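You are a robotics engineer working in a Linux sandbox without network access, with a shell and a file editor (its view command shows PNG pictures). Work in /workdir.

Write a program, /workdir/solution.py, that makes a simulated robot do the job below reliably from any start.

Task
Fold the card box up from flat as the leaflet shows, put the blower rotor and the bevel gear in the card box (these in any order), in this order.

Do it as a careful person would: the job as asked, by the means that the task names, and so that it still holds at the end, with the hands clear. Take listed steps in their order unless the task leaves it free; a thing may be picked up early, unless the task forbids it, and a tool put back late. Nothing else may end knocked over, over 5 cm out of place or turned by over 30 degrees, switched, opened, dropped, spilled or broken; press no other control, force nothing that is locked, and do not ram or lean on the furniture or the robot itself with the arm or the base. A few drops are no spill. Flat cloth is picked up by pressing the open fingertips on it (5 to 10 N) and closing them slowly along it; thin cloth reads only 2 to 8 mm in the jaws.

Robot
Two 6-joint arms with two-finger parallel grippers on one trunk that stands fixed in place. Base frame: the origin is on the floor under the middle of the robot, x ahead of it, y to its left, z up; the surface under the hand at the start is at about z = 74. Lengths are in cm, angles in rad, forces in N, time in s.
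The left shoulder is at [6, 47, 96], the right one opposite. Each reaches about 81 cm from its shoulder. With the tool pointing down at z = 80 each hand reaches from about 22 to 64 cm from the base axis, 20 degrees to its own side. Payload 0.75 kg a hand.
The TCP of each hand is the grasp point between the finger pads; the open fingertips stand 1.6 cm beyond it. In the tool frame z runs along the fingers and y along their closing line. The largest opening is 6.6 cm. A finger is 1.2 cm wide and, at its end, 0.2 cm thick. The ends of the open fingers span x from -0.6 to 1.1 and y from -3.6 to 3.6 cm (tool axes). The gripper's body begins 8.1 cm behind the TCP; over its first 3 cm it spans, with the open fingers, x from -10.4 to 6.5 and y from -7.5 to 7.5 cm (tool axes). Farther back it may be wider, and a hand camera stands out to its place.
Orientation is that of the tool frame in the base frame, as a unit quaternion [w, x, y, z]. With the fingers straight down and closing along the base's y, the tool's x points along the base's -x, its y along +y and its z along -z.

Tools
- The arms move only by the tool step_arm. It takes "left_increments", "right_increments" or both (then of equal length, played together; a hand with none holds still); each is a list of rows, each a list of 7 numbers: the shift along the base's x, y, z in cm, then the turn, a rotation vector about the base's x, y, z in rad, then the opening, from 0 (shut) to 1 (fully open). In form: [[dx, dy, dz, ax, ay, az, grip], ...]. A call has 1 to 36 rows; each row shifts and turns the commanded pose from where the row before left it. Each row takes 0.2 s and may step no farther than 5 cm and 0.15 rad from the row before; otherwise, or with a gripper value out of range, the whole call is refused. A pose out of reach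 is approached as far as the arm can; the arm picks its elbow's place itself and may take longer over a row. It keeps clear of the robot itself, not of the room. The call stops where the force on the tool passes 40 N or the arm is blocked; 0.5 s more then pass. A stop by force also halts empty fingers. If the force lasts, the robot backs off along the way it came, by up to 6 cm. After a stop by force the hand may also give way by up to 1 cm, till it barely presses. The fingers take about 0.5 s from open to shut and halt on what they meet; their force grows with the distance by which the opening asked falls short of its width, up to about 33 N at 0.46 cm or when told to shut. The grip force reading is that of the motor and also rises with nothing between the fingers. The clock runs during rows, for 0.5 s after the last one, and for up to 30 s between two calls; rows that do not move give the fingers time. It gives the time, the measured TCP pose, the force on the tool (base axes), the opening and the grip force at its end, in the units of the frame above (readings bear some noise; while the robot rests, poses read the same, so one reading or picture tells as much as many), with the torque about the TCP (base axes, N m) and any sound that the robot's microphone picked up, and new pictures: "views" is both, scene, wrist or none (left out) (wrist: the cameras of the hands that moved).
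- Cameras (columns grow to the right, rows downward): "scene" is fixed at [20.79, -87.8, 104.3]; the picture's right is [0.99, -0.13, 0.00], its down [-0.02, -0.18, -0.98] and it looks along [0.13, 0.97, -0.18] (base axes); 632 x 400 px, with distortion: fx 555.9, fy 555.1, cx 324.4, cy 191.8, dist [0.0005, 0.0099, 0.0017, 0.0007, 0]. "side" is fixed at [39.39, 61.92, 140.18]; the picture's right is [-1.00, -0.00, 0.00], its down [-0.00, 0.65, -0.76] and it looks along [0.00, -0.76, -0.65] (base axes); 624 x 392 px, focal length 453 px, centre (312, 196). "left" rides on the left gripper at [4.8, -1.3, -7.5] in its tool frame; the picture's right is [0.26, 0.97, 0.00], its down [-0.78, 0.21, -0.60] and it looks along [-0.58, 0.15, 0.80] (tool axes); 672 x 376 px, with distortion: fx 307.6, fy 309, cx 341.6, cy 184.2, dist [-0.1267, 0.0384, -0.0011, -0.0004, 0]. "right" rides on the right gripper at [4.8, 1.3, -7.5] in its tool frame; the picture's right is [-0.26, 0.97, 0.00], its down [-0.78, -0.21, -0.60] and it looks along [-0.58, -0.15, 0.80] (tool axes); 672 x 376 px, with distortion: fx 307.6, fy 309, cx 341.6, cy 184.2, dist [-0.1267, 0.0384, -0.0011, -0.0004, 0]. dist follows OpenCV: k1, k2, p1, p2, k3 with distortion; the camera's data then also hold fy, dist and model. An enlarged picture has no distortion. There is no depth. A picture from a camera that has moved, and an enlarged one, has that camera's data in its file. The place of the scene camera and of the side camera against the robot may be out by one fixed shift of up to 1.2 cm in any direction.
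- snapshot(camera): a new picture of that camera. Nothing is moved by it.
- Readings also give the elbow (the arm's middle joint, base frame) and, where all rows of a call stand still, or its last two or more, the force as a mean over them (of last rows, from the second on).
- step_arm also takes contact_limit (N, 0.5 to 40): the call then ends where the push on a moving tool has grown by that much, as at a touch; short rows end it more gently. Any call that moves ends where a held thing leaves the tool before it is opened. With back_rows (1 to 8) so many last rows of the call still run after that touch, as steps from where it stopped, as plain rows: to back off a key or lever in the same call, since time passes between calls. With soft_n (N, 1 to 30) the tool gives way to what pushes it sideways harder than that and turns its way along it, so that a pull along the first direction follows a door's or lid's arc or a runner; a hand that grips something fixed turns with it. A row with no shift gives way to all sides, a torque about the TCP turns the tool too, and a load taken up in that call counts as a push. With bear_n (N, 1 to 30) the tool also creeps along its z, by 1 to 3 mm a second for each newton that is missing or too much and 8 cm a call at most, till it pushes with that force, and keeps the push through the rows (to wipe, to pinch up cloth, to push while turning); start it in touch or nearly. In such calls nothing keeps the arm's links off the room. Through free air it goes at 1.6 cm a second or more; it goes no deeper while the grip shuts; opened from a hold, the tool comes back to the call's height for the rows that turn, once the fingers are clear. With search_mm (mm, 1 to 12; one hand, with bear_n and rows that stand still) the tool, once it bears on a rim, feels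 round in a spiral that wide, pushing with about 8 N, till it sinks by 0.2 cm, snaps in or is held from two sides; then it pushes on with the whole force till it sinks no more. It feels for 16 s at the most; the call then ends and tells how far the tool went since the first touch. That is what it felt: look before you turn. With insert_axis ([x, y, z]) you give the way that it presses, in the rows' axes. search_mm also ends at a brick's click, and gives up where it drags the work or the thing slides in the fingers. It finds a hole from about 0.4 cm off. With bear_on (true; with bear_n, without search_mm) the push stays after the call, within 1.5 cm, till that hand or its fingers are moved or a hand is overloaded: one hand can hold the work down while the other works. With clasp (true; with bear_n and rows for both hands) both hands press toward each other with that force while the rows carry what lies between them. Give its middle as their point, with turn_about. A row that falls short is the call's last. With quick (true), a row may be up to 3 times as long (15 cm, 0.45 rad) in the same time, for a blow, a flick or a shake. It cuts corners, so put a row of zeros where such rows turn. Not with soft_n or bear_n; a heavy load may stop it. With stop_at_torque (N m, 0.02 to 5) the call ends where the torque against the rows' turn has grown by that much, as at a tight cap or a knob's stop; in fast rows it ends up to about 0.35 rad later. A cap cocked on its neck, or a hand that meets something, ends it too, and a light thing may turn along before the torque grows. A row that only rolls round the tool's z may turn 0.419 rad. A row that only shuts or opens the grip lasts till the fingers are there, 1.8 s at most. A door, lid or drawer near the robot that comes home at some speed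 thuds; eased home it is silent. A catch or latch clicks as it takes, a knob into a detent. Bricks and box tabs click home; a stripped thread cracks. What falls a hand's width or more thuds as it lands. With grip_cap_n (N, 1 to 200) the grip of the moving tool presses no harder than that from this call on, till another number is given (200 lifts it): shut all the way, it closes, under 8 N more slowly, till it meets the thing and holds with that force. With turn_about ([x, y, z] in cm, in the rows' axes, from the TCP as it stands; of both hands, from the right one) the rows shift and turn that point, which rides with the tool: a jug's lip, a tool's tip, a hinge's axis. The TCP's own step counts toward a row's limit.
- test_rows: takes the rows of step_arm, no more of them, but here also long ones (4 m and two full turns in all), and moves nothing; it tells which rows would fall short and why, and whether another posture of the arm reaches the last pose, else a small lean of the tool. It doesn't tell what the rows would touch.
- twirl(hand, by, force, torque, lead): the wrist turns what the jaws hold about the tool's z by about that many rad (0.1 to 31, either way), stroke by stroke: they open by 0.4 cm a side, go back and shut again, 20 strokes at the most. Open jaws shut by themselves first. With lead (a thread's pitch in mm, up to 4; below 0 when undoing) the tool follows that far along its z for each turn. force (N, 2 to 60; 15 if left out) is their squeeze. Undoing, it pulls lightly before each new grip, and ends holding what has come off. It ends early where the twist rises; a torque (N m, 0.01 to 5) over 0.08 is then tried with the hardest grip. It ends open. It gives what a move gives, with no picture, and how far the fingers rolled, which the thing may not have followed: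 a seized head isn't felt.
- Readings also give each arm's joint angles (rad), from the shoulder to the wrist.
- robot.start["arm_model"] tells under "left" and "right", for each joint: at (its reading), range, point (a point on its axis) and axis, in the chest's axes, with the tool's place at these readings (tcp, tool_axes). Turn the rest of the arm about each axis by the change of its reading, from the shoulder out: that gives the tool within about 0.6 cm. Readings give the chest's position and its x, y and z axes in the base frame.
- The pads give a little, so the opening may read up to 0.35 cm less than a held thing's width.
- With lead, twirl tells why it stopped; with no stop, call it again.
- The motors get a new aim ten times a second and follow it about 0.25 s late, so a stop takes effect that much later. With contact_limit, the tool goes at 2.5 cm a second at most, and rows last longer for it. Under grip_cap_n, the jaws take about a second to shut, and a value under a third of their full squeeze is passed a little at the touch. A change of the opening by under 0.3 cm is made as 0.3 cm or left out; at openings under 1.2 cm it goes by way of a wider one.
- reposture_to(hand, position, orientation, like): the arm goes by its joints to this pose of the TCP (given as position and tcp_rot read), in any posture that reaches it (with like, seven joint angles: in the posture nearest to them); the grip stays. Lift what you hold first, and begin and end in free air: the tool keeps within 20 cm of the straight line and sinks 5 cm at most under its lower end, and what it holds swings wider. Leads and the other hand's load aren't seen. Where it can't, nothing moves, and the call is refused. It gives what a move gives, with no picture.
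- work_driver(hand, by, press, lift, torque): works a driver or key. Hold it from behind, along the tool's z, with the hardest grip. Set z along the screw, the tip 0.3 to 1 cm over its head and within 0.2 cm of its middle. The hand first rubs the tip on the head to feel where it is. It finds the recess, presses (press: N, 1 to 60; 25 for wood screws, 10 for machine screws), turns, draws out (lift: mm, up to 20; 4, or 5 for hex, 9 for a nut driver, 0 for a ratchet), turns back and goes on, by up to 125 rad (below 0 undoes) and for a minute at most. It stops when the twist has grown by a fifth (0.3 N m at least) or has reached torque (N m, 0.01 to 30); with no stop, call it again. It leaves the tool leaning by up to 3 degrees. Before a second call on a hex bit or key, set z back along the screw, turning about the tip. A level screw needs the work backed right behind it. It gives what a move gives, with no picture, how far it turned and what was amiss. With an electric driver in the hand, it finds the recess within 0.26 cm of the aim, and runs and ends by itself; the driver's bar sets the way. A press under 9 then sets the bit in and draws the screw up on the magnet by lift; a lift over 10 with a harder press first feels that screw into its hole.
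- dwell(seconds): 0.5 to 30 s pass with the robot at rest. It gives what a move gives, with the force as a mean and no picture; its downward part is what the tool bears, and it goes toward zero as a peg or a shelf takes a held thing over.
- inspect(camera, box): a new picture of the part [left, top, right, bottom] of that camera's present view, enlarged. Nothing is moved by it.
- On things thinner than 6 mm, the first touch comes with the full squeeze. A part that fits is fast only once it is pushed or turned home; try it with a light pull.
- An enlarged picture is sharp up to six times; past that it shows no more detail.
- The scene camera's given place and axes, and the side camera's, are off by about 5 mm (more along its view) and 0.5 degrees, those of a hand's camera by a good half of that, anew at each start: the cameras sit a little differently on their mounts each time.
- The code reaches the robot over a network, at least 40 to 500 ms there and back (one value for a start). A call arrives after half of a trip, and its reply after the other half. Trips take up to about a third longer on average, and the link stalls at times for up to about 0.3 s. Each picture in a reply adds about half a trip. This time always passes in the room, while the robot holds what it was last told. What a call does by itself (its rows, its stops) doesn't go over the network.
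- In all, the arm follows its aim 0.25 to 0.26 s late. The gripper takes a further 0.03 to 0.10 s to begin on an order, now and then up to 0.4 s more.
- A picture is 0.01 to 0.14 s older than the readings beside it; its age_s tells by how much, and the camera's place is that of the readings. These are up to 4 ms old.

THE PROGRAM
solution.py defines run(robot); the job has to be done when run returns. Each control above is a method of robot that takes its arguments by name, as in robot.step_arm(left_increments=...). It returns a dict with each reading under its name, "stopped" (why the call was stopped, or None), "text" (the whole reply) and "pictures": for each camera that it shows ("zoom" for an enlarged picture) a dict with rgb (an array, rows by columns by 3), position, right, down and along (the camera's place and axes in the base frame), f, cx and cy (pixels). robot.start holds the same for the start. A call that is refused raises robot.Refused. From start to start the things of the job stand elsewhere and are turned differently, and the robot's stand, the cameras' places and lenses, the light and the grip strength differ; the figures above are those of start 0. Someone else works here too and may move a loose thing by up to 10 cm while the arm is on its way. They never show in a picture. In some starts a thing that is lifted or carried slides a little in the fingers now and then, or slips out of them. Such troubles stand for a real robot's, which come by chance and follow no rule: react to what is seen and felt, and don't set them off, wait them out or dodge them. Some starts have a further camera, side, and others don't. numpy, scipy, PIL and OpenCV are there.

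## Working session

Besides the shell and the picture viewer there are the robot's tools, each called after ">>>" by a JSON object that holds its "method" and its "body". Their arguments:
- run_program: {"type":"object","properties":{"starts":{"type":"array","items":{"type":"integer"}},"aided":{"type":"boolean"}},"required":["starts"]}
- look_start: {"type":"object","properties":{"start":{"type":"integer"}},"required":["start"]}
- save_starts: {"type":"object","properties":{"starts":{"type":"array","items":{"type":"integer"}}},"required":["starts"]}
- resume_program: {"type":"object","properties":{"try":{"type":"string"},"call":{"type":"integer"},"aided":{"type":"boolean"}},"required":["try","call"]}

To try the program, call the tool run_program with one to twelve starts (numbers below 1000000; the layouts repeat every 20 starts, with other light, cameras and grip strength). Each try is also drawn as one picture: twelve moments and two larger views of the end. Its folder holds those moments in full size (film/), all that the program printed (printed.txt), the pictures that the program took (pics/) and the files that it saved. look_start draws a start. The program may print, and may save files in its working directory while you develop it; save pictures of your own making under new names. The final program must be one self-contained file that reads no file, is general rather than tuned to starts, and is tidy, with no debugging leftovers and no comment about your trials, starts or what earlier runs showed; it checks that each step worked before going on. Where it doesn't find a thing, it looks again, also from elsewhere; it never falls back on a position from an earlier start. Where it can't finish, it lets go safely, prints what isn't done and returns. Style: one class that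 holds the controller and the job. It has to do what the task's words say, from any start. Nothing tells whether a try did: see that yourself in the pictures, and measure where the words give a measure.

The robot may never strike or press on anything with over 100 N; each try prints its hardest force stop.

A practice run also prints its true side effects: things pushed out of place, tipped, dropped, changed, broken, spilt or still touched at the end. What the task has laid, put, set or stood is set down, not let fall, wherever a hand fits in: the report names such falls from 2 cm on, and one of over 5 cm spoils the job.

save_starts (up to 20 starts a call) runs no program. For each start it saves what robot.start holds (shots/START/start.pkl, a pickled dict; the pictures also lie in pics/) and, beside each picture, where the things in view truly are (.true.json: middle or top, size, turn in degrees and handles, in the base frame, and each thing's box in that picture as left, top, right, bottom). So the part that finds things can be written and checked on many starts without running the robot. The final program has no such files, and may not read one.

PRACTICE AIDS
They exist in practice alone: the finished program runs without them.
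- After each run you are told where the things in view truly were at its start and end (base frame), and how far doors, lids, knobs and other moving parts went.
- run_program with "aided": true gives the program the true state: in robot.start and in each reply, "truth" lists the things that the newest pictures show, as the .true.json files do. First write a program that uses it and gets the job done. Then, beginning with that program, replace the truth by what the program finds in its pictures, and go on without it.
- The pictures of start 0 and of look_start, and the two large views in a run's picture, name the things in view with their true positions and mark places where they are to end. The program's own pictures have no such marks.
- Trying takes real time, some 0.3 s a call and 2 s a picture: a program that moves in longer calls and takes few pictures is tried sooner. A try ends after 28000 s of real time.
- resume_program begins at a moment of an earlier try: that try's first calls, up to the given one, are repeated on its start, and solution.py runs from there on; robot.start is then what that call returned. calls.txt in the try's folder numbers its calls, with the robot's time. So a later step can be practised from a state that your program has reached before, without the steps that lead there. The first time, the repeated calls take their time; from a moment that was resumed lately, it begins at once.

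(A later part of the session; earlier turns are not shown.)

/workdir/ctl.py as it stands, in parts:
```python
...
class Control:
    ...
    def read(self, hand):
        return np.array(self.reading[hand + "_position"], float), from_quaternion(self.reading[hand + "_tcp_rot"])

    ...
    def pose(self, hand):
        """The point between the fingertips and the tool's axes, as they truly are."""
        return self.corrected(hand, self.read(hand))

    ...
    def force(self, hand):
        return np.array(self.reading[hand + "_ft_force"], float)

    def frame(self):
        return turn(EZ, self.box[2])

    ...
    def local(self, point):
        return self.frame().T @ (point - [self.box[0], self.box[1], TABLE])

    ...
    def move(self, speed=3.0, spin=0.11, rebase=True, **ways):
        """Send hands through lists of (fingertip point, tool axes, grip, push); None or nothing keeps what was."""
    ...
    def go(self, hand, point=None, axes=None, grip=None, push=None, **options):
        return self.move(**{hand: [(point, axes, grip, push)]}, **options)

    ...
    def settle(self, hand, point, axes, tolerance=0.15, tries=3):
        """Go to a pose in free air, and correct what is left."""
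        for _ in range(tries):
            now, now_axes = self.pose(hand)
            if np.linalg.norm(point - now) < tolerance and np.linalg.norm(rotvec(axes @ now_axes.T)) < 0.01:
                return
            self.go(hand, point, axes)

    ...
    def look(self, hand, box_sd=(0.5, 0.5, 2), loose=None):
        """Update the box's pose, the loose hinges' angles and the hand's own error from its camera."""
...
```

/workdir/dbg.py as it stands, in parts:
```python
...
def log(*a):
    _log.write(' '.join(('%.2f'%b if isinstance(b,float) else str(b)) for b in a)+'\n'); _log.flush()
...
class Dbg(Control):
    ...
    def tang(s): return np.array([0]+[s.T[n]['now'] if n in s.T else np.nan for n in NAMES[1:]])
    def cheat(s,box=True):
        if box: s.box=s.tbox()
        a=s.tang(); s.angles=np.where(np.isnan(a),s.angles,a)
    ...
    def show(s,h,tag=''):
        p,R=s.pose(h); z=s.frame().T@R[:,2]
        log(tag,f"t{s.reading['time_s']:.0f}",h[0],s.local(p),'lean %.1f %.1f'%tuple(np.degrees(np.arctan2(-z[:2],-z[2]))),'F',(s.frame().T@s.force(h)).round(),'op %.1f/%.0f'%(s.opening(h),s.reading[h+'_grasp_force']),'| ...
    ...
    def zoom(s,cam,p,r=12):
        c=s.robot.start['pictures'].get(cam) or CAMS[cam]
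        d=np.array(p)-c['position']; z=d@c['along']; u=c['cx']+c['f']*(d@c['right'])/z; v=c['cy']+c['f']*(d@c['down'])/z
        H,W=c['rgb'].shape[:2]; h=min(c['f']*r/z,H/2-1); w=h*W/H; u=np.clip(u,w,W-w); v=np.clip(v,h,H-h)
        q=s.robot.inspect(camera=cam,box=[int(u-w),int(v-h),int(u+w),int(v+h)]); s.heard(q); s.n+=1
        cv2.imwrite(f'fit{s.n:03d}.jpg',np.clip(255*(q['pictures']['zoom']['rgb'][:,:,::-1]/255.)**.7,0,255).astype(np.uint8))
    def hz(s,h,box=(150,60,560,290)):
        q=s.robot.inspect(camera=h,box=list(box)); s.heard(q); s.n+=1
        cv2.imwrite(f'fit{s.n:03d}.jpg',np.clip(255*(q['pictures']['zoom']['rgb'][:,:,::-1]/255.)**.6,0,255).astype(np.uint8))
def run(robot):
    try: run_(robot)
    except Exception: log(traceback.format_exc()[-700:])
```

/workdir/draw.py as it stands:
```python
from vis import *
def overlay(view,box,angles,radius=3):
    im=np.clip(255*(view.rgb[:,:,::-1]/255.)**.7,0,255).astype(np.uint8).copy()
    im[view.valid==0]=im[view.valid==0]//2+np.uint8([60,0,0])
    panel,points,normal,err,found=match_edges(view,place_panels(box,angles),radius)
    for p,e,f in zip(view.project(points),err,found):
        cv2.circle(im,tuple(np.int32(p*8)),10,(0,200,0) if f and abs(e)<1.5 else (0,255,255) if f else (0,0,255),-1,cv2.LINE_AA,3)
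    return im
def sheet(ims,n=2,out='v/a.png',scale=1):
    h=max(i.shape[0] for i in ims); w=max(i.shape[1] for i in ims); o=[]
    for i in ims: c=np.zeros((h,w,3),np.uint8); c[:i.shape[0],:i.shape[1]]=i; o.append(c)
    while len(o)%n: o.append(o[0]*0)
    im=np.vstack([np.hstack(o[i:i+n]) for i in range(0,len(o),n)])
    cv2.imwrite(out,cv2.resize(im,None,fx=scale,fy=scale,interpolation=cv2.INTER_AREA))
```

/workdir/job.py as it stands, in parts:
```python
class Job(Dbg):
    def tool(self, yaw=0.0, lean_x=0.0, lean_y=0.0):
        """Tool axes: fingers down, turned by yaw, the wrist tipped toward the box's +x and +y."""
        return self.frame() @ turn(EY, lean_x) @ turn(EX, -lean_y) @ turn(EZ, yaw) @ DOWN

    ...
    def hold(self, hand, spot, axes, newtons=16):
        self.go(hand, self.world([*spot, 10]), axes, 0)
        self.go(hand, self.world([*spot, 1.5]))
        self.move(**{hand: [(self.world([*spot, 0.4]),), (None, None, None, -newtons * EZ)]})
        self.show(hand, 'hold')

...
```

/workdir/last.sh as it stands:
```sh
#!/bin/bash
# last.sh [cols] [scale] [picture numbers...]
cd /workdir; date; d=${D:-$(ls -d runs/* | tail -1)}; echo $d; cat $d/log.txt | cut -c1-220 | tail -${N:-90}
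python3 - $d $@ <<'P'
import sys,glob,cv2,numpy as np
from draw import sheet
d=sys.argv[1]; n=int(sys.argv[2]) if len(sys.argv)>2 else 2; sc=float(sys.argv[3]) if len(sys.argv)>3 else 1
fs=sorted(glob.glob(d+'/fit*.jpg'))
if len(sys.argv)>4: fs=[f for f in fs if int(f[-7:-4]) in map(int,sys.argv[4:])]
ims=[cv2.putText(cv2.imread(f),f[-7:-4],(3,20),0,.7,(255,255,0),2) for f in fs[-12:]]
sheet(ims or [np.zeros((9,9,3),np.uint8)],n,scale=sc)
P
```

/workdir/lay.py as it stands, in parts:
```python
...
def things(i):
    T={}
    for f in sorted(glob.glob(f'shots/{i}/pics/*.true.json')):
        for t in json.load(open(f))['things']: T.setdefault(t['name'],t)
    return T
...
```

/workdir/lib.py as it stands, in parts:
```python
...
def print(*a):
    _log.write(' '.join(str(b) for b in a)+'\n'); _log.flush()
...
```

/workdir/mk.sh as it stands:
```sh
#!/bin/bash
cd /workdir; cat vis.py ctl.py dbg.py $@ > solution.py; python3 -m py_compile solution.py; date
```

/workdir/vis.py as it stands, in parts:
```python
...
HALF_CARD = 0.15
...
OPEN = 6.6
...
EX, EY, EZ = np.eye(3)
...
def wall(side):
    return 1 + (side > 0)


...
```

```bash
cd /workdir; cut -c1-170 runs/017_start7/log.txt | tail -42
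```

```text
 t12 r tip [-9.98 -3.95  0.42] cmd [-10.22  -3.86  -0.62] F [-3.39 -9.67 17.2 ] |  box[40.5, 1.6, 74.2] -98 t0
 t14 l tip [-9.64 14.92  2.35] cmd [-8.78 14.6   1.9 ] F [-4.31  1.92  1.1 ] |  box[40.5, 1.6, 74.2] -98 t0
 t20 l tip [-9.47 14.91  1.29] cmd [-8.78 14.6   0.5 ] F [-4.15  2.24  4.8 ] |  box[40.5, 1.7, 74.2] -98 t0
z0 0.05772686390007208
 t21 l tip [-9.45 14.91  1.28] cmd [-8.78 14.1   0.5 ] F [-7.06  5.67  7.6 ] |  box[40.5, 1.7, 74.2] -98 t0
 t21 l tip [-9.35 14.9   1.29] cmd [-8.78 13.6   0.5 ] F [-10.53  10.23  13.1 ] |  box[40.5, 1.7, 74.2] -98 t0
 t22 l tip [-9.26 14.83  1.25] cmd [-8.78 13.1   0.5 ] F [-12.53  13.69  15.4 ] |  box[40.5, 1.7, 74.2] -98 t0
 t23 l tip [-9.07 14.55  1.23] cmd [-8.78 12.6   0.5 ] F [-11.06  16.22  20.  ] |  box[40.5, 1.7, 74.2] -98 t0
 t24 l tip [-8.83 14.14  1.25] cmd [-8.78 12.1   0.5 ] F [-8.73 14.73 13.6 ] |  box[40.5, 1.7, 74.2] -98 t0
 t25 l tip [-8.77 14.08  1.23] cmd [-8.78 11.6   0.5 ] F [-13.4   19.93  19.6 ] |  box[40.5, 1.7, 74.2] -98 t0
0 t25 l tip [-8.79 13.96  1.21] cmd [-8.77 11.5   1.29] F [-4.99 13.23  0.9 ] |  box[40.5, 1.7, 74.2] -98 t0
6 t26 l tip [-8.79 13.96  1.24] cmd [-8.77 11.48  1.72] F [-1.1   9.24 -2.5 ] | lf1 box[40.5, 1.7, 74.2] -98 t0
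12 t27 l tip [-8.79 13.98  1.43] cmd [-8.77 11.41  2.14] F [ 0.81  9.3  -4.4 ] | lf2 box[40.5, 1.7, 74.2] -98 t0
18 t28 l tip [-8.76 13.97  1.85] cmd [-8.77 11.3   2.55] F [-0.02 10.2  -4.4 ] | lf6 box[40.5, 1.7, 74.2] -98 t0
24 t29 l tip [-8.75 13.92  2.21] cmd [-8.77 11.15  2.95] F [-0.76 11.91 -3.6 ] | lf10 box[40.5, 1.7, 74.2] -98 t0
30 t29 l tip [-8.74 13.86  2.44] cmd [-8.77 10.96  3.32] F [-0.38 12.77 -3.8 ] | lf12 box[40.5, 1.7, 74.2] -98 t0
36 t30 l tip [-8.76 13.79  2.81] cmd [-8.77 10.72  3.68] F [-2.33 14.42 -1.7 ] | lf16 box[40.5, 1.7, 74.2] -98 t0
42 t31 l tip [-8.73 13.74  3.  ] cmd [-8.77 10.46  4.01] F [-3.39 16.19 -0.5 ] | lf18 box[40.5, 1.7, 74.2] -98 t0
48 t32 l tip [-8.54 13.56  3.39] cmd [-8.77 10.16  4.31] F [-3.71 17.76  0.3 ] | lf22 box[40.6, 1.6, 74.2] -99 t0
rel t33 l tip [-9.22 13.43  7.43] cmd [-8.77 13.45  7.3 ] F [ 3.95 -2.98 -3.5 ] | lf14 box[40.6, 1.6, 74.2] -99 t0
rel t35 l tip [-8.9  15.83  3.18] cmd [-8.77 15.91  2.03] F [ 2.31 -2.1   1.9 ] | lf14 box[40.6, 1.6, 74.2] -99 t0
under t36 l tip [-9.21 13.53  1.97] cmd [-8.77 12.44  1.47] F [-4.95  6.47  3.  ] | lf15 box[40.6, 1.6, 74.2] -99 t0
60 t38 l tip [-9.44 10.84  4.82] cmd [-8.77  9.74  5.28] F [ 0.13  1.94 -4.2 ] | lf55 box[40.6, 1.6, 74.2] -99 t0
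rel t40 l tip [-9.03 12.04  2.98] cmd [-8.77 11.97  2.09] F [ 1.1  -1.36  4.  ] | lf35 box[40.6, 1.6, 74.2] -99 t0
90 t42 l tip [-9.34  8.38  6.06] cmd [-8.77  7.44  5.89] F [-4.39  3.22 -1.  ] | lf87 box[40.6, 1.6, 74.2] -99 t0
rel t45 l tip [-9.06 12.05  2.96] cmd [-8.77 11.97  2.09] F [ 1.55 -0.29  2.7 ] | lf42 box[40.6, 1.7, 74.2] -99 t0
120 t47 l tip [-9.21  6.03  5.75] cmd [-8.77  5.14  5.28] F [-4.56  5.12  1.7 ] | lf115 box[40.6, 1.7, 74.2] -99 t0
rel t50 l tip [-9.01 11.93  3.11] cmd [-8.77 11.97  2.09] F [ 0.39 -1.36  2.9 ] | lf58 box[40.6, 1.7, 74.2] -99 t0
150 t54 l tip [-9.11  4.33  4.08] cmd [-8.77  3.46  3.59] F [-3.86  4.51  2.8 ] | lf144 box[40.6, 1.7, 74.2] -99 t0
rel t57 l tip [-9.05 11.95  3.13] cmd [-8.77 11.97  2.09] F [ 1.23 -0.84  2.2 ] | lf74 box[40.6, 1.7, 74.2] -99 t0
10s t57 l tip [-9.05 11.95  3.13] cmd [-8.77 11.97  2.09] F [ 1.23 -0.84  2.2 ] | lf74 box[40.6, 1.7, 74.2] -99 t0
```

```bash
cd /workdir; cat > e15.py <<'E'
def run_(robot):
    x=Job(robot); x.cheat(); h='left'; W=x.world
    x.go(h,W([10,0,12]),x.tool(90,8,10))
    s=1; out=s*EX; length=6.25; hinge=np.array([6.65*s,-6.0,HALF_CARD])
    x.hold('right',(-4*s,-6.0),x.tool(-90,0,-30),22)
    for lean,p0,p1,down in ((8,6,14,10),(8,6,20,10),(0,8,16,10)):
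        log('==',lean,p0,p1,down)
        axes=x.tool(90,(lean+2*(lean==0))*s,5*(lean>0)); o=x.frame()@out; y=axes[:,1]; y=y*np.sign(y@o)
        low=0.5*abs(axes[2,0])
        def P(r,z): return W(hinge+out*r+(z-HALF_CARD+low)*EZ)-y*OPEN/2
        def S(tag): log('  tip',x.local(x.pose(h)[0]+y*OPEN/2)-low*EZ,'hold',x.local(x.pose('right')[0]),x.force('right').round()); x.show(h,tag)
        x.go(h,P(length+.5,3),axes,1); x.look(h,(.7,.7,2))
        o=x.frame()@out
        x.settle(h,P(length+.45,.6),axes)
        x.move(rebase=False,left=[(P(length+.45,0),axes),(None,None,None,-down*EZ)]); S('down')
        x.move(rebase=False,left=[(P(length,0),None,None,-down*EZ-(p0+down*.5)*o),(None,)],right=[(None,None,None,-22*EZ+p0*o*.5)]); S('edge')
        x.go(h,None,None,None,-p0*o,rebase=False); S('unload')
        for angs in ((2,5,8),(11,14),(17,20),(23,26),(30,34),(38,42)):
            F=lambda a: p0+(p1-p0)*min(1,np.degrees(a)/22)
            arc=[(P(length*math.cos(a),length*math.sin(a)),None,None,-F(a)*(o*math.cos(a)+EZ*math.sin(a))) for a in np.radians(angs)]
            x.move(rebase=False,left=arc,right=[(None,None,None,-22*EZ+F(a)*o*.5) for a in np.radians(angs)]); S(angs[-1])
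            if x.tang()[wall(s)]<angs[-1]-12: break
        x.move(left=[(None,None,None,np.zeros(3)),(P(length+2,5),)],right=[(None,None,None,-22*EZ)],rebase=False); S('rel')
        if x.tang()[wall(s)]>6: break
E
./mk.sh job.py e15.py
```

```text
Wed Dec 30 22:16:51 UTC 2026
```

>>> {"method": "run_program", "body": {"starts": [10], "aided": true}}

```text
start 10: the program ran to its end; ended at 54 s after 39 calls; force stops 1, the hardest at 42 N; side effects: om box is still touched; picture: runs/035_start10/film.png
truly, at the start (base frame, cm): card box middle [35.0, 14.2, 74.1], turned -90.0 degrees; blower rotor middle [31.6, -16.5, 75.7], turned -112.0 degrees; card box inside top [35.4, 14.2, 74.3], turned -90.0 degrees; bevel gear middle [39.0, -19.6, 75.6], turned -112.0 degrees; card box left back ear middle [44.8, 27.6, 74.1], turned to 0.0 degrees (shut 90.0, open 0.0); card box left outer wall middle [35.1, 28.2, 74.1], turned to 0.0 degrees (shut 90.0, open 0.0); card box left wall top middle [35.1, 31.7, 74.1], turned to 0.0 degrees (shut 90.0, open 0.0); card box back wall middle [44.9, 14.2, 74.1], turned to 0.0 degrees (shut 90.0, open 0.0); card box left inner wall middle [35.1, 35.1, 74.1], turned to 0.0 degrees (shut 90.0, open 0.0); card box right inner wall middle [35.0, -6.7, 74.1], turned to 0.0 degrees (shut 90.0, open 0.0); order tray middle [35.3, -18.0, 74.6], turned -112.0 degrees; card box right wall top middle [35.0, -3.3, 74.1], turned to 0.0 degrees (shut 90.0, open 0.0); card box right outer wall middle [35.0, 0.2, 74.1], turned to 0.0 degrees (shut 90.0, open 0.0); card box left front ear middle [25.4, 27.7, 74.1], turned to 0.0 degrees (shut 90.0, open 0.0); card box right front ear middle [25.3, 0.7, 74.1],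 turned to 0.0 degrees (shut 90.0, open 0.0); card box right back ear middle [44.7, 0.7, 74.1], turned to 0.0 degrees (shut 90.0, open 0.0)
truly, at the end (base frame, cm): card box middle [28.9, 15.2, 74.1], turned -90.0 degrees; blower rotor middle [31.6, -16.5, 75.7], turned -112.0 degrees; card box inside top [29.3, 15.2, 74.3], turned -90.0 degrees; bevel gear middle [39.0, -19.6, 75.6], turned -112.0 degrees; card box right outer wall middle [28.9, 1.2, 74.2], turned to 0.0 degrees (shut 90.0, open 0.0); card box right front ear middle [19.3, 1.7, 74.2], turned to 0.0 degrees (shut 90.0, open 0.0); card box front wall middle [19.1, 15.2, 74.2], turned to 0.4 degrees (shut 90.0, open 0.0); card box back wall middle [38.8, 15.2, 74.2], turned to 1.2 degrees (shut 90.0, open 0.0); card box right wall top middle [28.9, -2.3, 74.2], turned to 0.0 degrees (shut 90.0, open 0.0); card box right back ear middle [38.6, 1.7, 74.2], turned to 0.0 degrees (shut 90.0, open 0.0); card box right inner wall middle [28.9, -5.7, 74.2], turned to 0.0 degrees (shut 90.0, open 0.0); card box left back ear middle [38.6, 28.7, 74.2], turned to 0.0 degrees (shut 90.0, open 0.0); card box left outer wall middle [28.9, 29.2, 74.2], turned to 0.0 degrees (shut 90.0, open 0.0); card box left front ear middle [19.3, 28.7, 74.2], turned to 0.1 degrees (shut 90.0, open 0.0); box leaflet middle [68.8, 3.9, 87.3], turned -97.0 degrees; card box left wall top middle [28.9, 32.7, 74.2], turned to -0.0 degrees (shut 90.0, open 0.0)
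truly, parts that move: card box left back ear turns from 90 (shut) to 0 (open) degrees: 0 at the start, 0 to 0 on the way, 0 at the end; card box left outer wall turns from 90 (shut) to 0 (open) degrees: 0 at the start, 0 to 0.2 on the way, 0 at the end; card box left wall top turns from 90 (shut) to 0 (open) degrees: 0 at the start, 0 to 0 on the way, -0 at the end; card box back wall turns from 90 (shut) to 0 (open) degrees: 0 at the start, 0 to 14.5 on the way, 1.2 at the end; card box left inner wall turns from 90 (shut) to 0 (open) degrees: 0 at the start, 0 to 0 on the way, 0 at the end; card box right inner wall turns from 90 (shut) to 0 (open) degrees: 0 at the start, 0 to 0 on the way, 0 at the end; card box right wall top turns from 90 (shut) to 0 (open) degrees: 0 at the start, 0 to 0 on the way, 0 at the end; card box right outer wall turns from 90 (shut) to 0 (open) degrees: 0 at the start, 0 to 0.1 on the way, 0 at the end
```

```bash
cd /workdir; ./last.sh 3 .7
```

```text
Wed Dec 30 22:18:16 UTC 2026
runs/035_start10
hold t11 r [-4.15 -6.45  0.48] lean 1.2 -31.2 F [ 6. 12. 21.] op 0.0/25 |  box[34.9 13.8  0. ] t0
== 8 6 14 10
 look1 l 0.92 91 box [34.98 14.27 -0.58] d [ 0.01 -0.03  0.11] w [-2.4 -0.   2.6] 
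  tip [13.41 -6.03  0.02] hold [-4.08 -6.67  0.47] [ 6. 12. 21.]
down t17 l [10.15 -6.07  0.52] lean 7.7 4.9 F [-5.  4. 12.] op 6.5/0 |  box[34.8 13.8  0. ] t0
  tip [12.93 -6.04  0.11] hold [-4.11 -6.71  0.49] [-6. -1. 27.]
edge t19 l [ 9.66 -6.07  0.61] lean 9.1 4.2 F [16. -6.  7.] op 6.6/0 |  box[34.8 13.7  0. ] t0
  tip [12.63 -5.68  0.15] hold [-4.31 -6.73  0.49] [-6. -4. 30.]
unload t20 l [ 9.36 -5.71  0.65] lean 9.4 4.9 F [17. -7. -4.] op 6.6/0 |  box[34.4 13.8  2. ] t0
  tip [12.51 -5.38  0.64] hold [-4.39 -6.73  0.49] [-11.  -8.  32.]
8 t21 l [ 9.24 -5.41  1.15] lean 10.0 4.5 F [17. -1. -4.] op 6.6/0 | B4 box[34.2 13.8  2. ] t0
  tip [12.38 -5.18  1.22] hold [-4.43 -6.7   0.49] [-11.  -6.  32.]
14 t22 l [ 9.11 -5.21  1.73] lean 10.5 4.2 F [19. -1. -4.] op 6.6/0 | B9 box[34.1 13.9  3. ] t0
  tip [12.24 -5.12  1.82] hold [-4.47 -6.68  0.49] [-17. -13.  33.]
20 t24 l [ 8.97 -5.16  2.32] lean 10.9 4.3 F [24. -4. -1.] op 6.6/0 | B14 box[34.  13.9  3. ] t0
  tip [ 6.75 -7.74  1.5 ] hold [-4.06 -6.6   0.48] [-12.  -5.  30.]
26 t25 l [ 3.48 -7.77  2.  ] lean 15.4 2.1 F [ 7. -5. -2.] op 6.6/0 |  box[34.4 14.   3. ] t0
  tip [14.5  -5.8   5.04] hold [-4.07 -6.56  0.45] [ 4.  7. 27.]
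rel t27 l [11.23 -5.83  5.54] lean 9.4 5.2 F [-9.  8.  1.] op 6.6/0 |  box[34.4 14.1  3. ] t0
== 8 6 20 10
 look2 l 0.99 90 box [34.76 14.56  2.09] d [ 0.05 -0.09  0.12] w [-2.5  0.   2. ] 
  tip [13.53 -6.05  0.  ] hold [-4.15 -6.67  0.45] [ 4.  8. 26.]
down t32 l [10.26 -5.9   0.51] lean 7.8 5.0 F [-3.  2. 11.] op 6.5/0 |  box[34.4 14.1  3. ] t0
  tip [12.85 -6.06  0.13] hold [-4.15 -6.68  0.45] [-2.  2. 31.]
edge t33 l [ 9.59 -5.91  0.63] lean 9.4 3.7 F [14. -4.  8.] op 6.6/0 |  box[34.4 14.1  3. ] t0
  tip [12.6  -5.77  0.2 ] hold [-4.26 -6.68  0.47] [-5. -1. 30.]
unload t34 l [ 9.34 -5.62  0.7 ] lean 9.7 4.7 F [14. -4. -3.] op 6.6/1 | B1 box[34.1 14.1  4. ] t0
  tip [12.41 -5.42  1.13] hold [-4.37 -6.65  0.48] [-11.  -4.  31.]
8 t35 l [ 9.15 -5.27  1.63] lean 10.4 4.3 F [16.  1. -3.] op 6.6/0 | B9 box[33.9 14.2  6. ] t0
  tip [12.26 -5.25  1.72] hold [-4.4  -6.64  0.49] [-14.  -8.  34.]
14 t37 l [ 8.99 -5.1   2.22] lean 11.1 4.2 F [27. -3. -2.] op 6.6/0 | B14 box[33.7 14.3  6. ] t0
  # ['stopped in row 2 (right hand): the force on the tool passed its limit at 42 N (the readings are from after the stop); the commanded pose is now the measured one']
  tip [12.04 -5.5   2.03] hold [-3.81 -6.67  0.53] [-7. -4. 17.]
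20 t38 l [ 8.78 -5.34  2.53] lean 11.2 4.5 F [ 1. -1.  0.] op 6.6/0 | B1 box[34.  14.2  6. ] t0
  tip [21.87 -2.83  5.74] hold [-8.28 -5.69  0.43] [6. 4. 5.]
rel t40 l [18.61 -2.68  6.24] lean 3.4 7.5 F [-11.   8.   1.] op 6.6/0 | B1 box[31.8 14.5  2. ] t0
== 0 8 16 10
 look3 l 1.00 30 box [32.48 14.6   1.12] d [ 0.47 -0.1  -0.19] w [-2.6 -0.7  2.1] 
  tip [13.36 -5.82 -0.17] hold [-6.24 -5.9   0.43] [4. 3. 3.]
down t46 l [10.06 -5.88 -0.06] lean 1.9 -0.3 F [-1.  1. 13.] op 6.6/0 | B1 box[31.5 14.6  2. ] t0
  tip [11.47 -6.17  0.08] hold [-6.07 -5.78  0.5 ] [-0.  3.  2.]
edge t48 l [ 8.17 -6.23  0.2 ] lean 5.3 -1.1 F [14. -2.  9.] op 6.6/1 | B1 box[30.5 14.7  0. ] t0
  tip [11.19 -6.24  0.04] hold [-6.1  -5.8   0.48] [-1.  2.  3.]
unload t49 l [ 7.89 -6.3   0.16] lean 5.4 -0.8 F [11. -4. -1.] op 6.6/0 | B1 box[30.2 14.7  0. ] t0
  tip [10.71 -5.82  0.12] hold [-6.39 -5.58  0.53] [-5.  1.  6.]
8 t51 l [ 7.41 -5.88  0.24] lean 6.2 -1.5 F [12. -3. -7.] op 6.5/0 | B1 box[29.6 15.   0. ] t0
  tip [10.3  -5.52  0.16] hold [-6.61 -5.44  0.5 ] [-8. -0.  5.]
14 t52 l [ 7.   -5.57  0.28] lean 7.2 -2.1 F [18. -3. -7.] op 6.4/0 | B1 box[29.1 15.1  0. ] t0
  tip [14.7  -5.93  5.31] hold [-7.21 -5.54  0.45] [2. 1. 2.]
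rel t54 l [11.4  -5.99  5.43] lean 2.6 0.3 F [-7.  7.  1.] op 6.6/0 | B1 box[28.9 15.2  0. ] t0
```

```bash
cd /workdir; cat > e15.py <<'E'
def run_(robot):
    x=Job(robot); x.cheat(); h='left'; W=x.world; N=17
    x.go(h,W([10,0,12]),x.tool(90,8,10))
    s=1; out=s*EX; length=6.25; hinge=np.array([6.65*s,-6.0,HALF_CARD])
    x.hold('right',(-4*s,-6.0),x.tool(-90,0,-30),N)
    for lean,p0,p1,down in ((15,6,12,10),)*4:
        log('==',lean,p0,p1,down)
        axes=x.tool(90,lean*s,0); o=x.frame()@out; y=axes[:,1]; y=y*np.sign(y@o)
        low=0.5*abs(axes[2,0])
        def P(r,z): return W(hinge+out*r+(z-HALF_CARD+low)*EZ)-y*OPEN/2
        def S(tag): log('  tip',x.local(x.pose(h)[0]+y*OPEN/2)-low*EZ,'hold',x.local(x.pose('right')[0]),x.force('right').round()); x.show(h,tag)
        x.go(h,P(length+.5,3),axes,1); x.look(h,(.7,.7,2))
        o=x.frame()@out
        x.settle(h,P(length+.45,.6),axes)
        x.move(rebase=False,left=[(P(length+.45,0),axes),(None,None,None,-down*EZ)]); S('down')
        x.move(rebase=False,left=[(P(length,0),None,None,-down*EZ-(p0+down*.5)*o),(None,)],right=[(None,None,None,-N*EZ+p0*o*.5)]); S('edge')
        angs=(0,3,7,12,18,24,30,36)
        F=lambda a: p0+(p1-p0)*min(1,np.degrees(a)/15)
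        arc=[(P(length*math.cos(a),length*math.sin(a)),None,None,-F(a)*(o*math.cos(a)+EZ*math.sin(a)*.5)) for a in np.radians(angs)]
        x.move(rebase=False,left=arc,right=[(None,None,None,-N*EZ+F(a)*o*.4) for a in np.radians(angs)]); S(angs[-1])
        x.move(left=[(P(length+1,4),None,None,np.zeros(3)),(P(length+2,5),)],right=[(None,None,None,-N*EZ)],rebase=False); S('rel'); log(x.tang()[wall(s)])
        x.cheat(False)
        if x.tang()[wall(s)]>6: break
E
./mk.sh job.py e15.py
```

```text
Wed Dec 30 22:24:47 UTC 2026
```

>>> {"method": "run_program", "body": {"starts": [10], "aided": true}}

```text
start 10: the program ran to its end; ended at 35 s after 22 calls; force stops 0; side effects: om box is still touched; picture: runs/036_start10/film.png
truly, at the start (base frame, cm): card box middle [35.0, 14.2, 74.1], turned -90.0 degrees; blower rotor middle [31.6, -16.5, 75.7], turned -112.0 degrees; card box inside top [35.4, 14.2, 74.3], turned -90.0 degrees; bevel gear middle [39.0, -19.6, 75.6], turned -112.0 degrees; card box left back ear middle [44.8, 27.6, 74.1], turned to 0.0 degrees (shut 90.0, open 0.0); card box left outer wall middle [35.1, 28.2, 74.1], turned to 0.0 degrees (shut 90.0, open 0.0); card box left wall top middle [35.1, 31.7, 74.1], turned to 0.0 degrees (shut 90.0, open 0.0); card box back wall middle [44.9, 14.2, 74.1], turned to 0.0 degrees (shut 90.0, open 0.0); card box left inner wall middle [35.1, 35.1, 74.1], turned to 0.0 degrees (shut 90.0, open 0.0); card box right inner wall middle [35.0, -6.7, 74.1], turned to 0.0 degrees (shut 90.0, open 0.0); order tray middle [35.3, -18.0, 74.6], turned -112.0 degrees; card box right wall top middle [35.0, -3.3, 74.1], turned to 0.0 degrees (shut 90.0, open 0.0); card box right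 outer wall middle [35.0, 0.2, 74.1], turned to 0.0 degrees (shut 90.0, open 0.0); card box left front ear middle [25.4, 27.7, 74.1], turned to 0.0 degrees (shut 90.0, open 0.0); card box right front ear middle [25.3, 0.7, 74.1], turned to 0.0 degrees (shut 90.0, open 0.0); card box right back ear middle [44.7, 0.7, 74.1], turned to 0.0 degrees (shut 90.0, open 0.0)
truly, at the end (base frame, cm): card box middle [34.0, 14.5, 74.1], turned -85.0 degrees; blower rotor middle [31.6, -16.5, 75.7], turned -112.0 degrees; card box inside top [34.4, 14.6, 74.3], turned -85.0 degrees; bevel gear middle [39.0, -19.6, 75.6], turned -112.0 degrees; card box right outer wall middle [35.2, 0.6, 74.2], turned to 0.0 degrees (shut 90.0, open 0.0); card box right front ear middle [25.6, 0.3, 74.2], turned to 0.0 degrees (shut 90.0, open 0.0); card box back wall middle [43.7, 15.4, 75.0], turned to 15.8 degrees (shut 90.0, open 0.0); card box front wall middle [24.2, 13.7, 74.2], turned to 0.0 degrees (shut 90.0, open 0.0); card box right back ear middle [44.7, 2.0, 75.0], turned to 0.0 degrees (shut 90.0, open 0.0); card box right wall top middle [35.5, -2.9, 74.2], turned to -0.0 degrees (shut 90.0, open 0.0); card box right inner wall middle [35.8, -6.3, 74.2], turned to -0.0 degrees (shut 90.0, open 0.0); card box left back ear middle [42.3, 28.8, 75.0], turned to 0.0 degrees (shut 90.0, open 0.0); card box left front ear middle [23.2, 27.1, 74.2], turned to 0.0 degrees (shut 90.0, open 0.0); card box left outer wall middle [32.8, 28.5, 74.2], turned to 0.2 degrees (shut 90.0, open 0.0); box leaflet middle [68.8, 3.9, 87.3], turned -97.0 degrees; order tray middle [35.3, -18.0, 74.6], turned -112.0 degrees
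truly, parts that move: card box left back ear turns from 90 (shut) to 0 (open) degrees: 0 at the start, 0 to 0 on the way, 0 at the end; card box left outer wall turns from 90 (shut) to 0 (open) degrees: 0 at the start, 0 to 0.2 on the way, 0.2 at the end; card box left wall top turns from 90 (shut) to 0 (open) degrees: 0 at the start, 0 to 0 on the way, -0 at the end; card box back wall turns from 90 (shut) to 0 (open) degrees: 0 at the start, 0 to 39.1 on the way, 15.8 at the end; card box left inner wall turns from 90 (shut) to 0 (open) degrees: 0 at the start, 0 to 0 on the way, 0 at the end; card box right inner wall turns from 90 (shut) to 0 (open) degrees: 0 at the start, 0 to 0 on the way, -0 at the end; card box right wall top turns from 90 (shut) to 0 (open) degrees: 0 at the start, 0 to 0 on the way, -0 at the end; card box right outer wall turns from 90 (shut) to 0 (open) degrees: 0 at the start, 0 to 0 on the way, 0 at the end
```

```bash
cd /workdir; ./last.sh 3 .7
```

```text
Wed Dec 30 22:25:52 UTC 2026
runs/036_start10
hold t11 r [-4.05 -6.21  0.52] lean 1.1 -31.3 F [ 4.  9. 14.] op 0.0/25 |  box[35.  14.1  0. ] t0
== 15 6 12 10
 look1 l 0.85 168 box [35.18 14.35 -0.31] d [-0.09 -0.08  0.05] w [-2.4 -0.1  2.7] 
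  tip [13.6  -6.22 -0.01] hold [-4.18 -6.45  0.5 ] [ 3.  8. 15.]
down t18 l [10.41 -6.24  0.85] lean 13.9 0.6 F [-0. -1. 13.] op 6.5/0 |  box[35.  14.1  0. ] t0
  # ['left hand out of reach, approached as far as the arm can: row 2 (row 2: joint 2 at its end (1 is at the shoulder); short by 0.9 cm and 0.017 rad)']
  tip [13.31 -6.19  0.02] hold [-4.22 -6.45  0.51] [-7. -3. 21.]
edge t19 l [10.12 -6.21  0.88] lean 14.5 -0.0 F [5. 2. 6.] op 6.6/0 |  box[35.  14.1  0. ] t0
  tip [ 8.37 -6.96  2.8 ] hold [-4.4  -6.37  0.5 ] [-10.  -6.  24.]
36 t22 l [ 5.18 -6.98  3.66] lean 18.4 -1.0 F [  9. -10.  -3.] op 6.6/0 | B3 box[34.3 14.4  4. ] t0
  tip [15.02 -4.68  5.29] hold [-4.39 -6.34  0.49] [ 0.  5. 19.]
rel t23 l [11.83 -4.69  6.15] lean 14.2 1.2 F [-11.   9.   1.] op 6.6/0 | B3 box[34.3 14.4  4. ] t0
3.40
== 15 6 12 10
 look2 l 0.99 148 box [34.72 14.67  2.81] d [-0.01 -0.14 -0.1 ] w [-2.5 -0.1  2. ] B3
  tip [13.44 -5.73 -0.13] hold [-4.26 -6.44  0.48] [ 1.  4. 19.]
down t29 l [10.26 -5.55  0.73] lean 14.5 -1.0 F [-1.  1. 17.] op 6.5/0 | B3 box[34.3 14.4  4. ] t0
  tip [12.78 -5.8   0.01] hold [-4.23 -6.45  0.49] [-5. -4. 24.]
edge t31 l [ 9.6  -5.62  0.87] lean 16.2 -1.6 F [4. 7. 7.] op 6.6/0 | B3 box[34.4 14.4  4. ] t0
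  tip [11.19 -5.39  3.65] hold [-4.36 -6.41  0.49] [-10.  -8.  24.]
36 t33 l [ 8.01 -5.22  4.5 ] lean 17.6 -1.1 F [20. -6.  3.] op 6.6/0 | B39 box[34.  14.5  5. ] t0
  tip [13.75 -5.53  4.73] hold [-4.35 -6.38  0.46] [ 1.  3. 22.]
rel t35 l [10.57 -5.36  5.58] lean 16.6 -1.0 F [-11.  10.   1.] op 6.6/0 | B16 box[34.  14.5  5. ] t0
15.80
```

```bash
cd /workdir; python3 - <<'P'
s=open('dbg.py').read()
s=s.replace('''def run(robot):
    try: run_(robot)''','''    def mark(s,name):
        d={k:v for k,v in s.__dict__.items() if k!='robot'}; d['reading']={k:v for k,v in s.reading.items() if k!='pictures'}
        pickle.dump((d,s.robot.calls,{k:v for k,v in s.robot.start.items() if k!='pictures'},{c:{k:(v if k!='rgb' else np.zeros(v.shape[:2]+(0,))) for k,v in p.items()} for c,p in s.robot.start['pictures'].items()}),open(f'state_{name}.pkl','wb')); log('MARK',name,'call',s.robot.calls)
class Counted:
    def __init__(s,robot): s.r=robot; s.calls=0; s.start=robot.start; s.Refused=robot.Refused
    def __getattr__(s,n):
        def f(**k): s.calls+=1; return getattr(s.r,n)(**k)
        return f
def begin(cls,robot):
    if 'STATE' not in globals(): return cls(robot)
    import base64,zlib
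    d,robot.calls,start,pics=pickle.loads(zlib.decompress(base64.b64decode(STATE))); robot.start=dict(start,pictures=pics)
    x=cls.__new__(cls); x.__dict__.update(d); x.robot=robot; x.n=0; return x
def run(robot):
    try: run_(Counted(robot))''')
open('dbg.py','w').write(s)
P
cat > mk.sh <<'E'
#!/bin/bash
cd /workdir; cat vis.py ctl.py dbg.py $@ > solution.py
if [ -n "$R" ]; then python3 - >> solution.py <<P
import base64,zlib,glob,sys,pickle
n,name="$R".split(':'); f=glob.glob(f'runs/{int(n):03d}_*/state_{name}.pkl')[0]; b=open(f,'rb').read()
print("\nSTATE=%r"%base64.b64encode(zlib.compress(b))); print(f.split('/')[1],'call',pickle.loads(b)[1],file=sys.stderr)
P
fi
python3 -m py_compile solution.py; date
E
python3 - <<'P'
s=open('/workdir/e15.py').read()
s=s.replace("x=Job(robot)","x=begin(Job,robot)")
s+='''    x.mark('lifted'); x.cheat()
    hinge[1]=1; axes=x.tool(90,15*s,20); y=axes[:,1]*np.sign(axes[:,1]@o); low=0.17
    x.go(h,P(length+1.5,3),axes); x.go(h,P(length+.6,.5))
    for a in (30,45,60,75,90,105,120,135,150,160,168):
        c,sn=math.cos(math.radians(a)),math.sin(math.radians(a))
        goal=P(length*c,length*sn-1.2) if a<=75 else P(5*c+.15*sn,HALF_CARD+5*sn-.15*c)
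        x.move(left=[(goal,)],right=[(None,None,None,-N*EZ)],rebase=False,speed=1); S(a); log('     miss',x.frame().T@(x.pose(h)[0]-goal))
    x.zoom('scene',W([0,0,3]),14); x.hz(h)
    x.move(speed=1.5,left=[(P(5*math.cos(a),5*math.sin(a)),) for a in np.radians([160,140,120,100,80,60])]+[(P(3,9),)]); x.show(h,'rel')
    x.zoom('scene',W([0,0,3]),14); x.mark('wall')
'''
open('/workdir/e15.py','w').write(s)
P
./mk.sh job.py e15.py
```

```text
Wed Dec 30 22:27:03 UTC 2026
```

>>> {"method": "run_program", "body": {"starts": [10], "aided": true}}

```text
start 10: the program ran to its end; ended at 54 s after 39 calls; force stops 0; side effects: om box is still touched; picture: runs/037_start10/film.png
truly, at the start (base frame, cm): card box middle [35.0, 14.2, 74.1], turned -90.0 degrees; blower rotor middle [31.6, -16.5, 75.7], turned -112.0 degrees; card box inside top [35.4, 14.2, 74.3], turned -90.0 degrees; bevel gear middle [39.0, -19.6, 75.6], turned -112.0 degrees; card box left back ear middle [44.8, 27.6, 74.1], turned to 0.0 degrees (shut 90.0, open 0.0); card box left outer wall middle [35.1, 28.2, 74.1], turned to 0.0 degrees (shut 90.0, open 0.0); card box left wall top middle [35.1, 31.7, 74.1], turned to 0.0 degrees (shut 90.0, open 0.0); card box back wall middle [44.9, 14.2, 74.1], turned to 0.0 degrees (shut 90.0, open 0.0); card box left inner wall middle [35.1, 35.1, 74.1], turned to 0.0 degrees (shut 90.0, open 0.0); card box right inner wall middle [35.0, -6.7, 74.1], turned to 0.0 degrees (shut 90.0, open 0.0); order tray middle [35.3, -18.0, 74.6], turned -112.0 degrees; card box right wall top middle [35.0, -3.3, 74.1], turned to 0.0 degrees (shut 90.0, open 0.0); card box right outer wall middle [35.0, 0.2, 74.1], turned to 0.0 degrees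 (shut 90.0, open 0.0); card box left front ear middle [25.4, 27.7, 74.1], turned to 0.0 degrees (shut 90.0, open 0.0); card box right front ear middle [25.3, 0.7, 74.1], turned to 0.0 degrees (shut 90.0, open 0.0); card box right back ear middle [44.7, 0.7, 74.1], turned to 0.0 degrees (shut 90.0, open 0.0)
truly, at the end (base frame, cm): card box middle [34.0, 14.1, 74.1], turned -86.0 degrees; blower rotor middle [31.6, -16.5, 75.7], turned -112.0 degrees; card box inside top [34.4, 14.2, 74.3], turned -86.0 degrees; bevel gear middle [39.0, -19.6, 75.6], turned -112.0 degrees; card box right outer wall middle [35.0, 0.2, 74.2], turned to 0.0 degrees (shut 90.0, open 0.0); card box right front ear middle [25.3, 0.0, 74.2], turned to 0.0 degrees (shut 90.0, open 0.0); card box front wall middle [24.2, 13.4, 74.2], turned to 0.0 degrees (shut 90.0, open 0.0); card box right wall top middle [35.3, -3.3, 74.2], turned to -0.0 degrees (shut 90.0, open 0.0); card box back wall middle [43.7, 14.8, 75.0], turned to 14.7 degrees (shut 90.0, open 0.0); card box right inner wall middle [35.5, -6.7, 74.2], turned to -0.0 degrees (shut 90.0, open 0.0); card box right back ear middle [44.5, 1.4, 74.9], turned to 0.0 degrees (shut 90.0, open 0.0); card box left back ear middle [42.6, 28.3, 74.9], turned to 0.0 degrees (shut 90.0, open 0.0); card box left outer wall middle [33.0, 28.1, 74.2], turned to 0.2 degrees (shut 90.0, open 0.0); card box left wall top middle [32.8, 31.6, 74.2], turned to -0.0 degrees (shut 90.0, open 0.0); card box left front ear middle [23.4, 26.9, 74.2], turned to 0.0 degrees (shut 90.0, open 0.0); card box left inner wall middle [32.5, 35.0, 74.2], turned to -0.0 degrees (shut 90.0, open 0.0)
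truly, parts that move: card box left back ear turns from 90 (shut) to 0 (open) degrees: 0 at the start, 0 to 0 on the way, 0 at the end; card box left outer wall turns from 90 (shut) to 0 (open) degrees: 0 at the start, 0 to 0.2 on the way, 0.2 at the end; card box left wall top turns from 90 (shut) to 0 (open) degrees: 0 at the start, 0 to 0 on the way, -0 at the end; card box back wall turns from 90 (shut) to 0 (open) degrees: 0 at the start, 0 to 38.7 on the way, 14.7 at the end; card box left inner wall turns from 90 (shut) to 0 (open) degrees: 0 at the start, 0 to 0 on the way, -0 at the end; card box right inner wall turns from 90 (shut) to 0 (open) degrees: 0 at the start, 0 to 0 on the way, -0 at the end; card box right wall top turns from 90 (shut) to 0 (open) degrees: 0 at the start, 0 to 0 on the way, -0 at the end; card box right outer wall turns from 90 (shut) to 0 (open) degrees: 0 at the start, 0 to 0 on the way, 0 at the end
```

```bash
cd /workdir; N=40 ./last.sh 3 .8 3 4 5
```

```text
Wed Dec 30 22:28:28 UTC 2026
runs/037_start10
36 t33 l [ 7.89 -5.63  4.49] lean 17.7 -0.6 F [19. -6.  0.] op 6.6/0 | B39 box[34.  14.1  4. ] t0
  tip [14.   -5.69  4.91] hold [-4.61 -6.28  0.47] [ 1.  3. 25.]
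rel t34 l [10.81 -5.57  5.77] lean 16.5 -0.2 F [-8.  7.  0.] op 6.6/0 | B15 box[34.  14.1  4. ] t0
14.70
MARK lifted call 22
  tip [12.18  1.08  1.73] hold [-3.86 -6.06  0.47] [ 2.  2. 25.]
30 t38 l [9.   1.08 2.76] lean 15.0 21.1 F [ 6. -4. -4.] op 6.6/0 | B15 box[34.  14.1  4. ] t0
     miss [ 0.12  0.08 -0.19]
  tip [11.03  1.02  3.19] hold [-3.86 -6.06  0.47] [ 0.  3. 24.]
45 t39 l [7.85 1.02 4.22] lean 15.0 21.1 F [ 6. -4. -2.] op 6.6/0 | B15 box[34.  14.1  4. ] t0
     miss [-0.03  0.02 -0.03]
  tip [9.87 1.04 4.06] hold [-3.86 -6.06  0.47] [ 1.  3. 25.]
60 t40 l [6.68 1.04 5.08] lean 14.9 21.0 F [ 6. -4. -2.] op 6.6/0 | B15 box[34.  14.1  4. ] t0
     miss [ 0.09  0.04 -0.15]
  tip [8.42 1.01 4.72] hold [-3.86 -6.06  0.47] [-0.  1. 24.]
75 t42 l [5.24 1.01 5.74] lean 14.8 20.9 F [ 5. -4. -2.] op 6.6/0 | B15 box[34.  14.1  4. ] t0
     miss [ 0.16  0.01 -0.12]
  tip [6.94 1.12 5.03] hold [-3.86 -6.06  0.48] [-1.  1. 24.]
90 t43 l [3.75 1.12 6.05] lean 14.8 20.9 F [ 5. -4. -3.] op 6.6/0 | B15 box[34.  14.1  4. ] t0
     miss [ 0.14  0.12 -0.12]
  tip [5.66 1.13 4.93] hold [-3.86 -6.06  0.48] [-1.  1. 24.]
105 t44 l [2.47 1.13 5.95] lean 14.8 21.0 F [ 5. -4. -2.] op 6.6/0 | B15 box[34.  14.1  4. ] t0
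     miss [ 0.16  0.13 -0.09]
  tip [4.39 1.09 4.46] hold [-3.86 -6.06  0.48] [-2.  2. 23.]
120 t45 l [1.2  1.09 5.48] lean 14.7 21.1 F [ 5. -4. -1.] op 6.6/0 | B15 box[34.  14.1  4. ] t0
     miss [ 0.11  0.09 -0.1 ]
  tip [3.31 1.12 3.77] hold [-3.86 -6.06  0.48] [-1.  1. 24.]
135 t46 l [0.12 1.12 4.79] lean 14.7 21.1 F [ 4. -4. -3.] op 6.6/0 | B15 box[34.  14.1  4. ] t0
     miss [ 0.09  0.12 -0.02]
  tip [2.52 1.05 2.8 ] hold [-3.86 -6.06  0.48] [-1.  0. 24.]
150 t47 l [-0.67  1.05  3.82] lean 14.6 21.1 F [ 2. -1.  2.] op 6.6/0 | B15 box[34.  14.1  4. ] t0
     miss [0.12 0.05 0.02]
  tip [2.07 1.07 1.99] hold [-3.86 -6.06  0.48] [ 0.  1. 24.]
160 t48 l [-1.12  1.07  3.01] lean 14.6 21.1 F [ 2. -1.  2.] op 6.6/0 | B15 box[34.  14.1  4. ] t0
     miss [ 0.07  0.07 -0.01]
  tip [1.84 1.07 1.37] hold [-3.86 -6.06  0.48] [-1.  1. 24.]
168 t49 l [-1.35  1.07  2.39] lean 14.7 21.1 F [ 2. -1.  2.] op 6.6/0 | B15 box[34.  14.1  4. ] t0
     miss [0.05 0.07 0.03]
rel t54 l [6.44 1.06 9.78] lean 15.0 20.8 F [-1.  1. -3.] op 6.6/0 | B15 box[34.  14.1  4. ] t0
MARK wall call 39
```

```bash
cd /workdir; python3 - <<'P'
from lay import *
for i in range(20):
    T=things(i); b=T['card box']
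    o=[(n,t) for n,t in T.items() if 'card box' not in n and n not in('order tray','bevel gear','blower rotor')]
    print(i,b['centre'][:2],b['yaw'],'| tray',[T['order tray'][k] for k in('centre','yaw')] if 'order tray' in T else None,'|',[(n[:12],t['centre'],t.get('size'),t.get('yaw'),t.get('tilt')) for n,t in o if 'leaflet' in n], sorted({n for n,t in o if 'leaflet' not in n}))
P
python3 - <<'P'
import cv2,glob,numpy as np,os
os.chdir('/workdir')
from draw import sheet
ims=[cv2.imread(f'shots/{i}/pics/000_{c}.png') for i in (1,3,13,17) for c in ('scene','left','right')]
ims=[cv2.resize(i,(560,330)) for i in ims]
sheet(ims,3,scale=.85)
P
```

```text
0 [35.4, 0.5] -54.0 | tray [[35.9, -26.0, 74.6], -102.0] | [] ['folded teal t-shirt']
1 [38.7, 23.0] -101.0 | tray [[28.0, -11.1, 74.6], -149.0] | [] []
2 [41.0, 17.5] -110.0 | tray [[38.1, -12.2, 74.6], -86.0] | [] []
3 [26.0, 19.8] -66.0 | tray [[25.4, -16.2, 74.6], -3.0] | [('box leaflet', [63.5, 19.4, 87.3], [42.0, 19.3, 26.5], -107.0, 0)] []
4 [30.8, 16.9] -103.0 | tray None | [('box leaflet', [61.3, 18.8, 87.3], [42.0, 19.3, 26.5], -105.0, 0)] []
5 [42.6, 13.8] -64.0 | tray [[43.5, -24.1, 74.6], -79.0] | [] []
6 [42.0, 9.5] -93.0 | tray [[36.3, -29.1, 74.6], -148.0] | [] []
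7 [40.1, 1.0] -98.0 | tray [[30.7, -31.2, 74.6], -64.0] | [] ['folded teal t-shirt']
8 [28.0, 8.8] -107.0 | tray [[30.7, -23.2, 74.6], -97.0] | [] []
9 [34.0, 18.8] -67.0 | tray [[41.7, -20.1, 74.6], -68.0] | [] []
10 [35.0, 14.2] -90.0 | tray [[35.3, -18.0, 74.6], -112.0] | [] []
11 [40.7, 1.1] -102.0 | tray [[33.8, -35.2, 74.6], -168.0] | [] ['folded teal t-shirt']
12 [31.8, 13.2] -103.0 | tray [[27.3, -18.4, 74.6], -107.0] | [] []
13 [35.3, 26.6] -66.0 | tray [[25.9, -7.2, 74.6], -100.0] | [] []
14 [33.5, 25.0] -92.0 | tray [[22.3, -13.6, 74.6], 179.0] | [] []
15 [29.7, 26.9] -93.0 | tray [[31.2, -13.5, 74.6], -64.0] | [] ['folded teal t-shirt']
16 [32.5, 16.1] -82.0 | tray [[32.5, -18.6, 74.6], 11.0] | [] []
17 [42.1, -2.4] -83.0 | tray [[31.7, -29.4, 74.6], 45.0] | [] ['folded teal t-shirt']
18 [36.0, 7.2] -59.0 | tray [[36.5, -25.1, 74.6], -79.0] | [] []
19 [37.6, 17.2] -67.0 | tray [[39.7, -15.2, 74.6], -92.0] | [('box leaflet', [71.9, 21.2, 87.3], [42.0, 19.3, 26.5], -71.0, 0)] []
```

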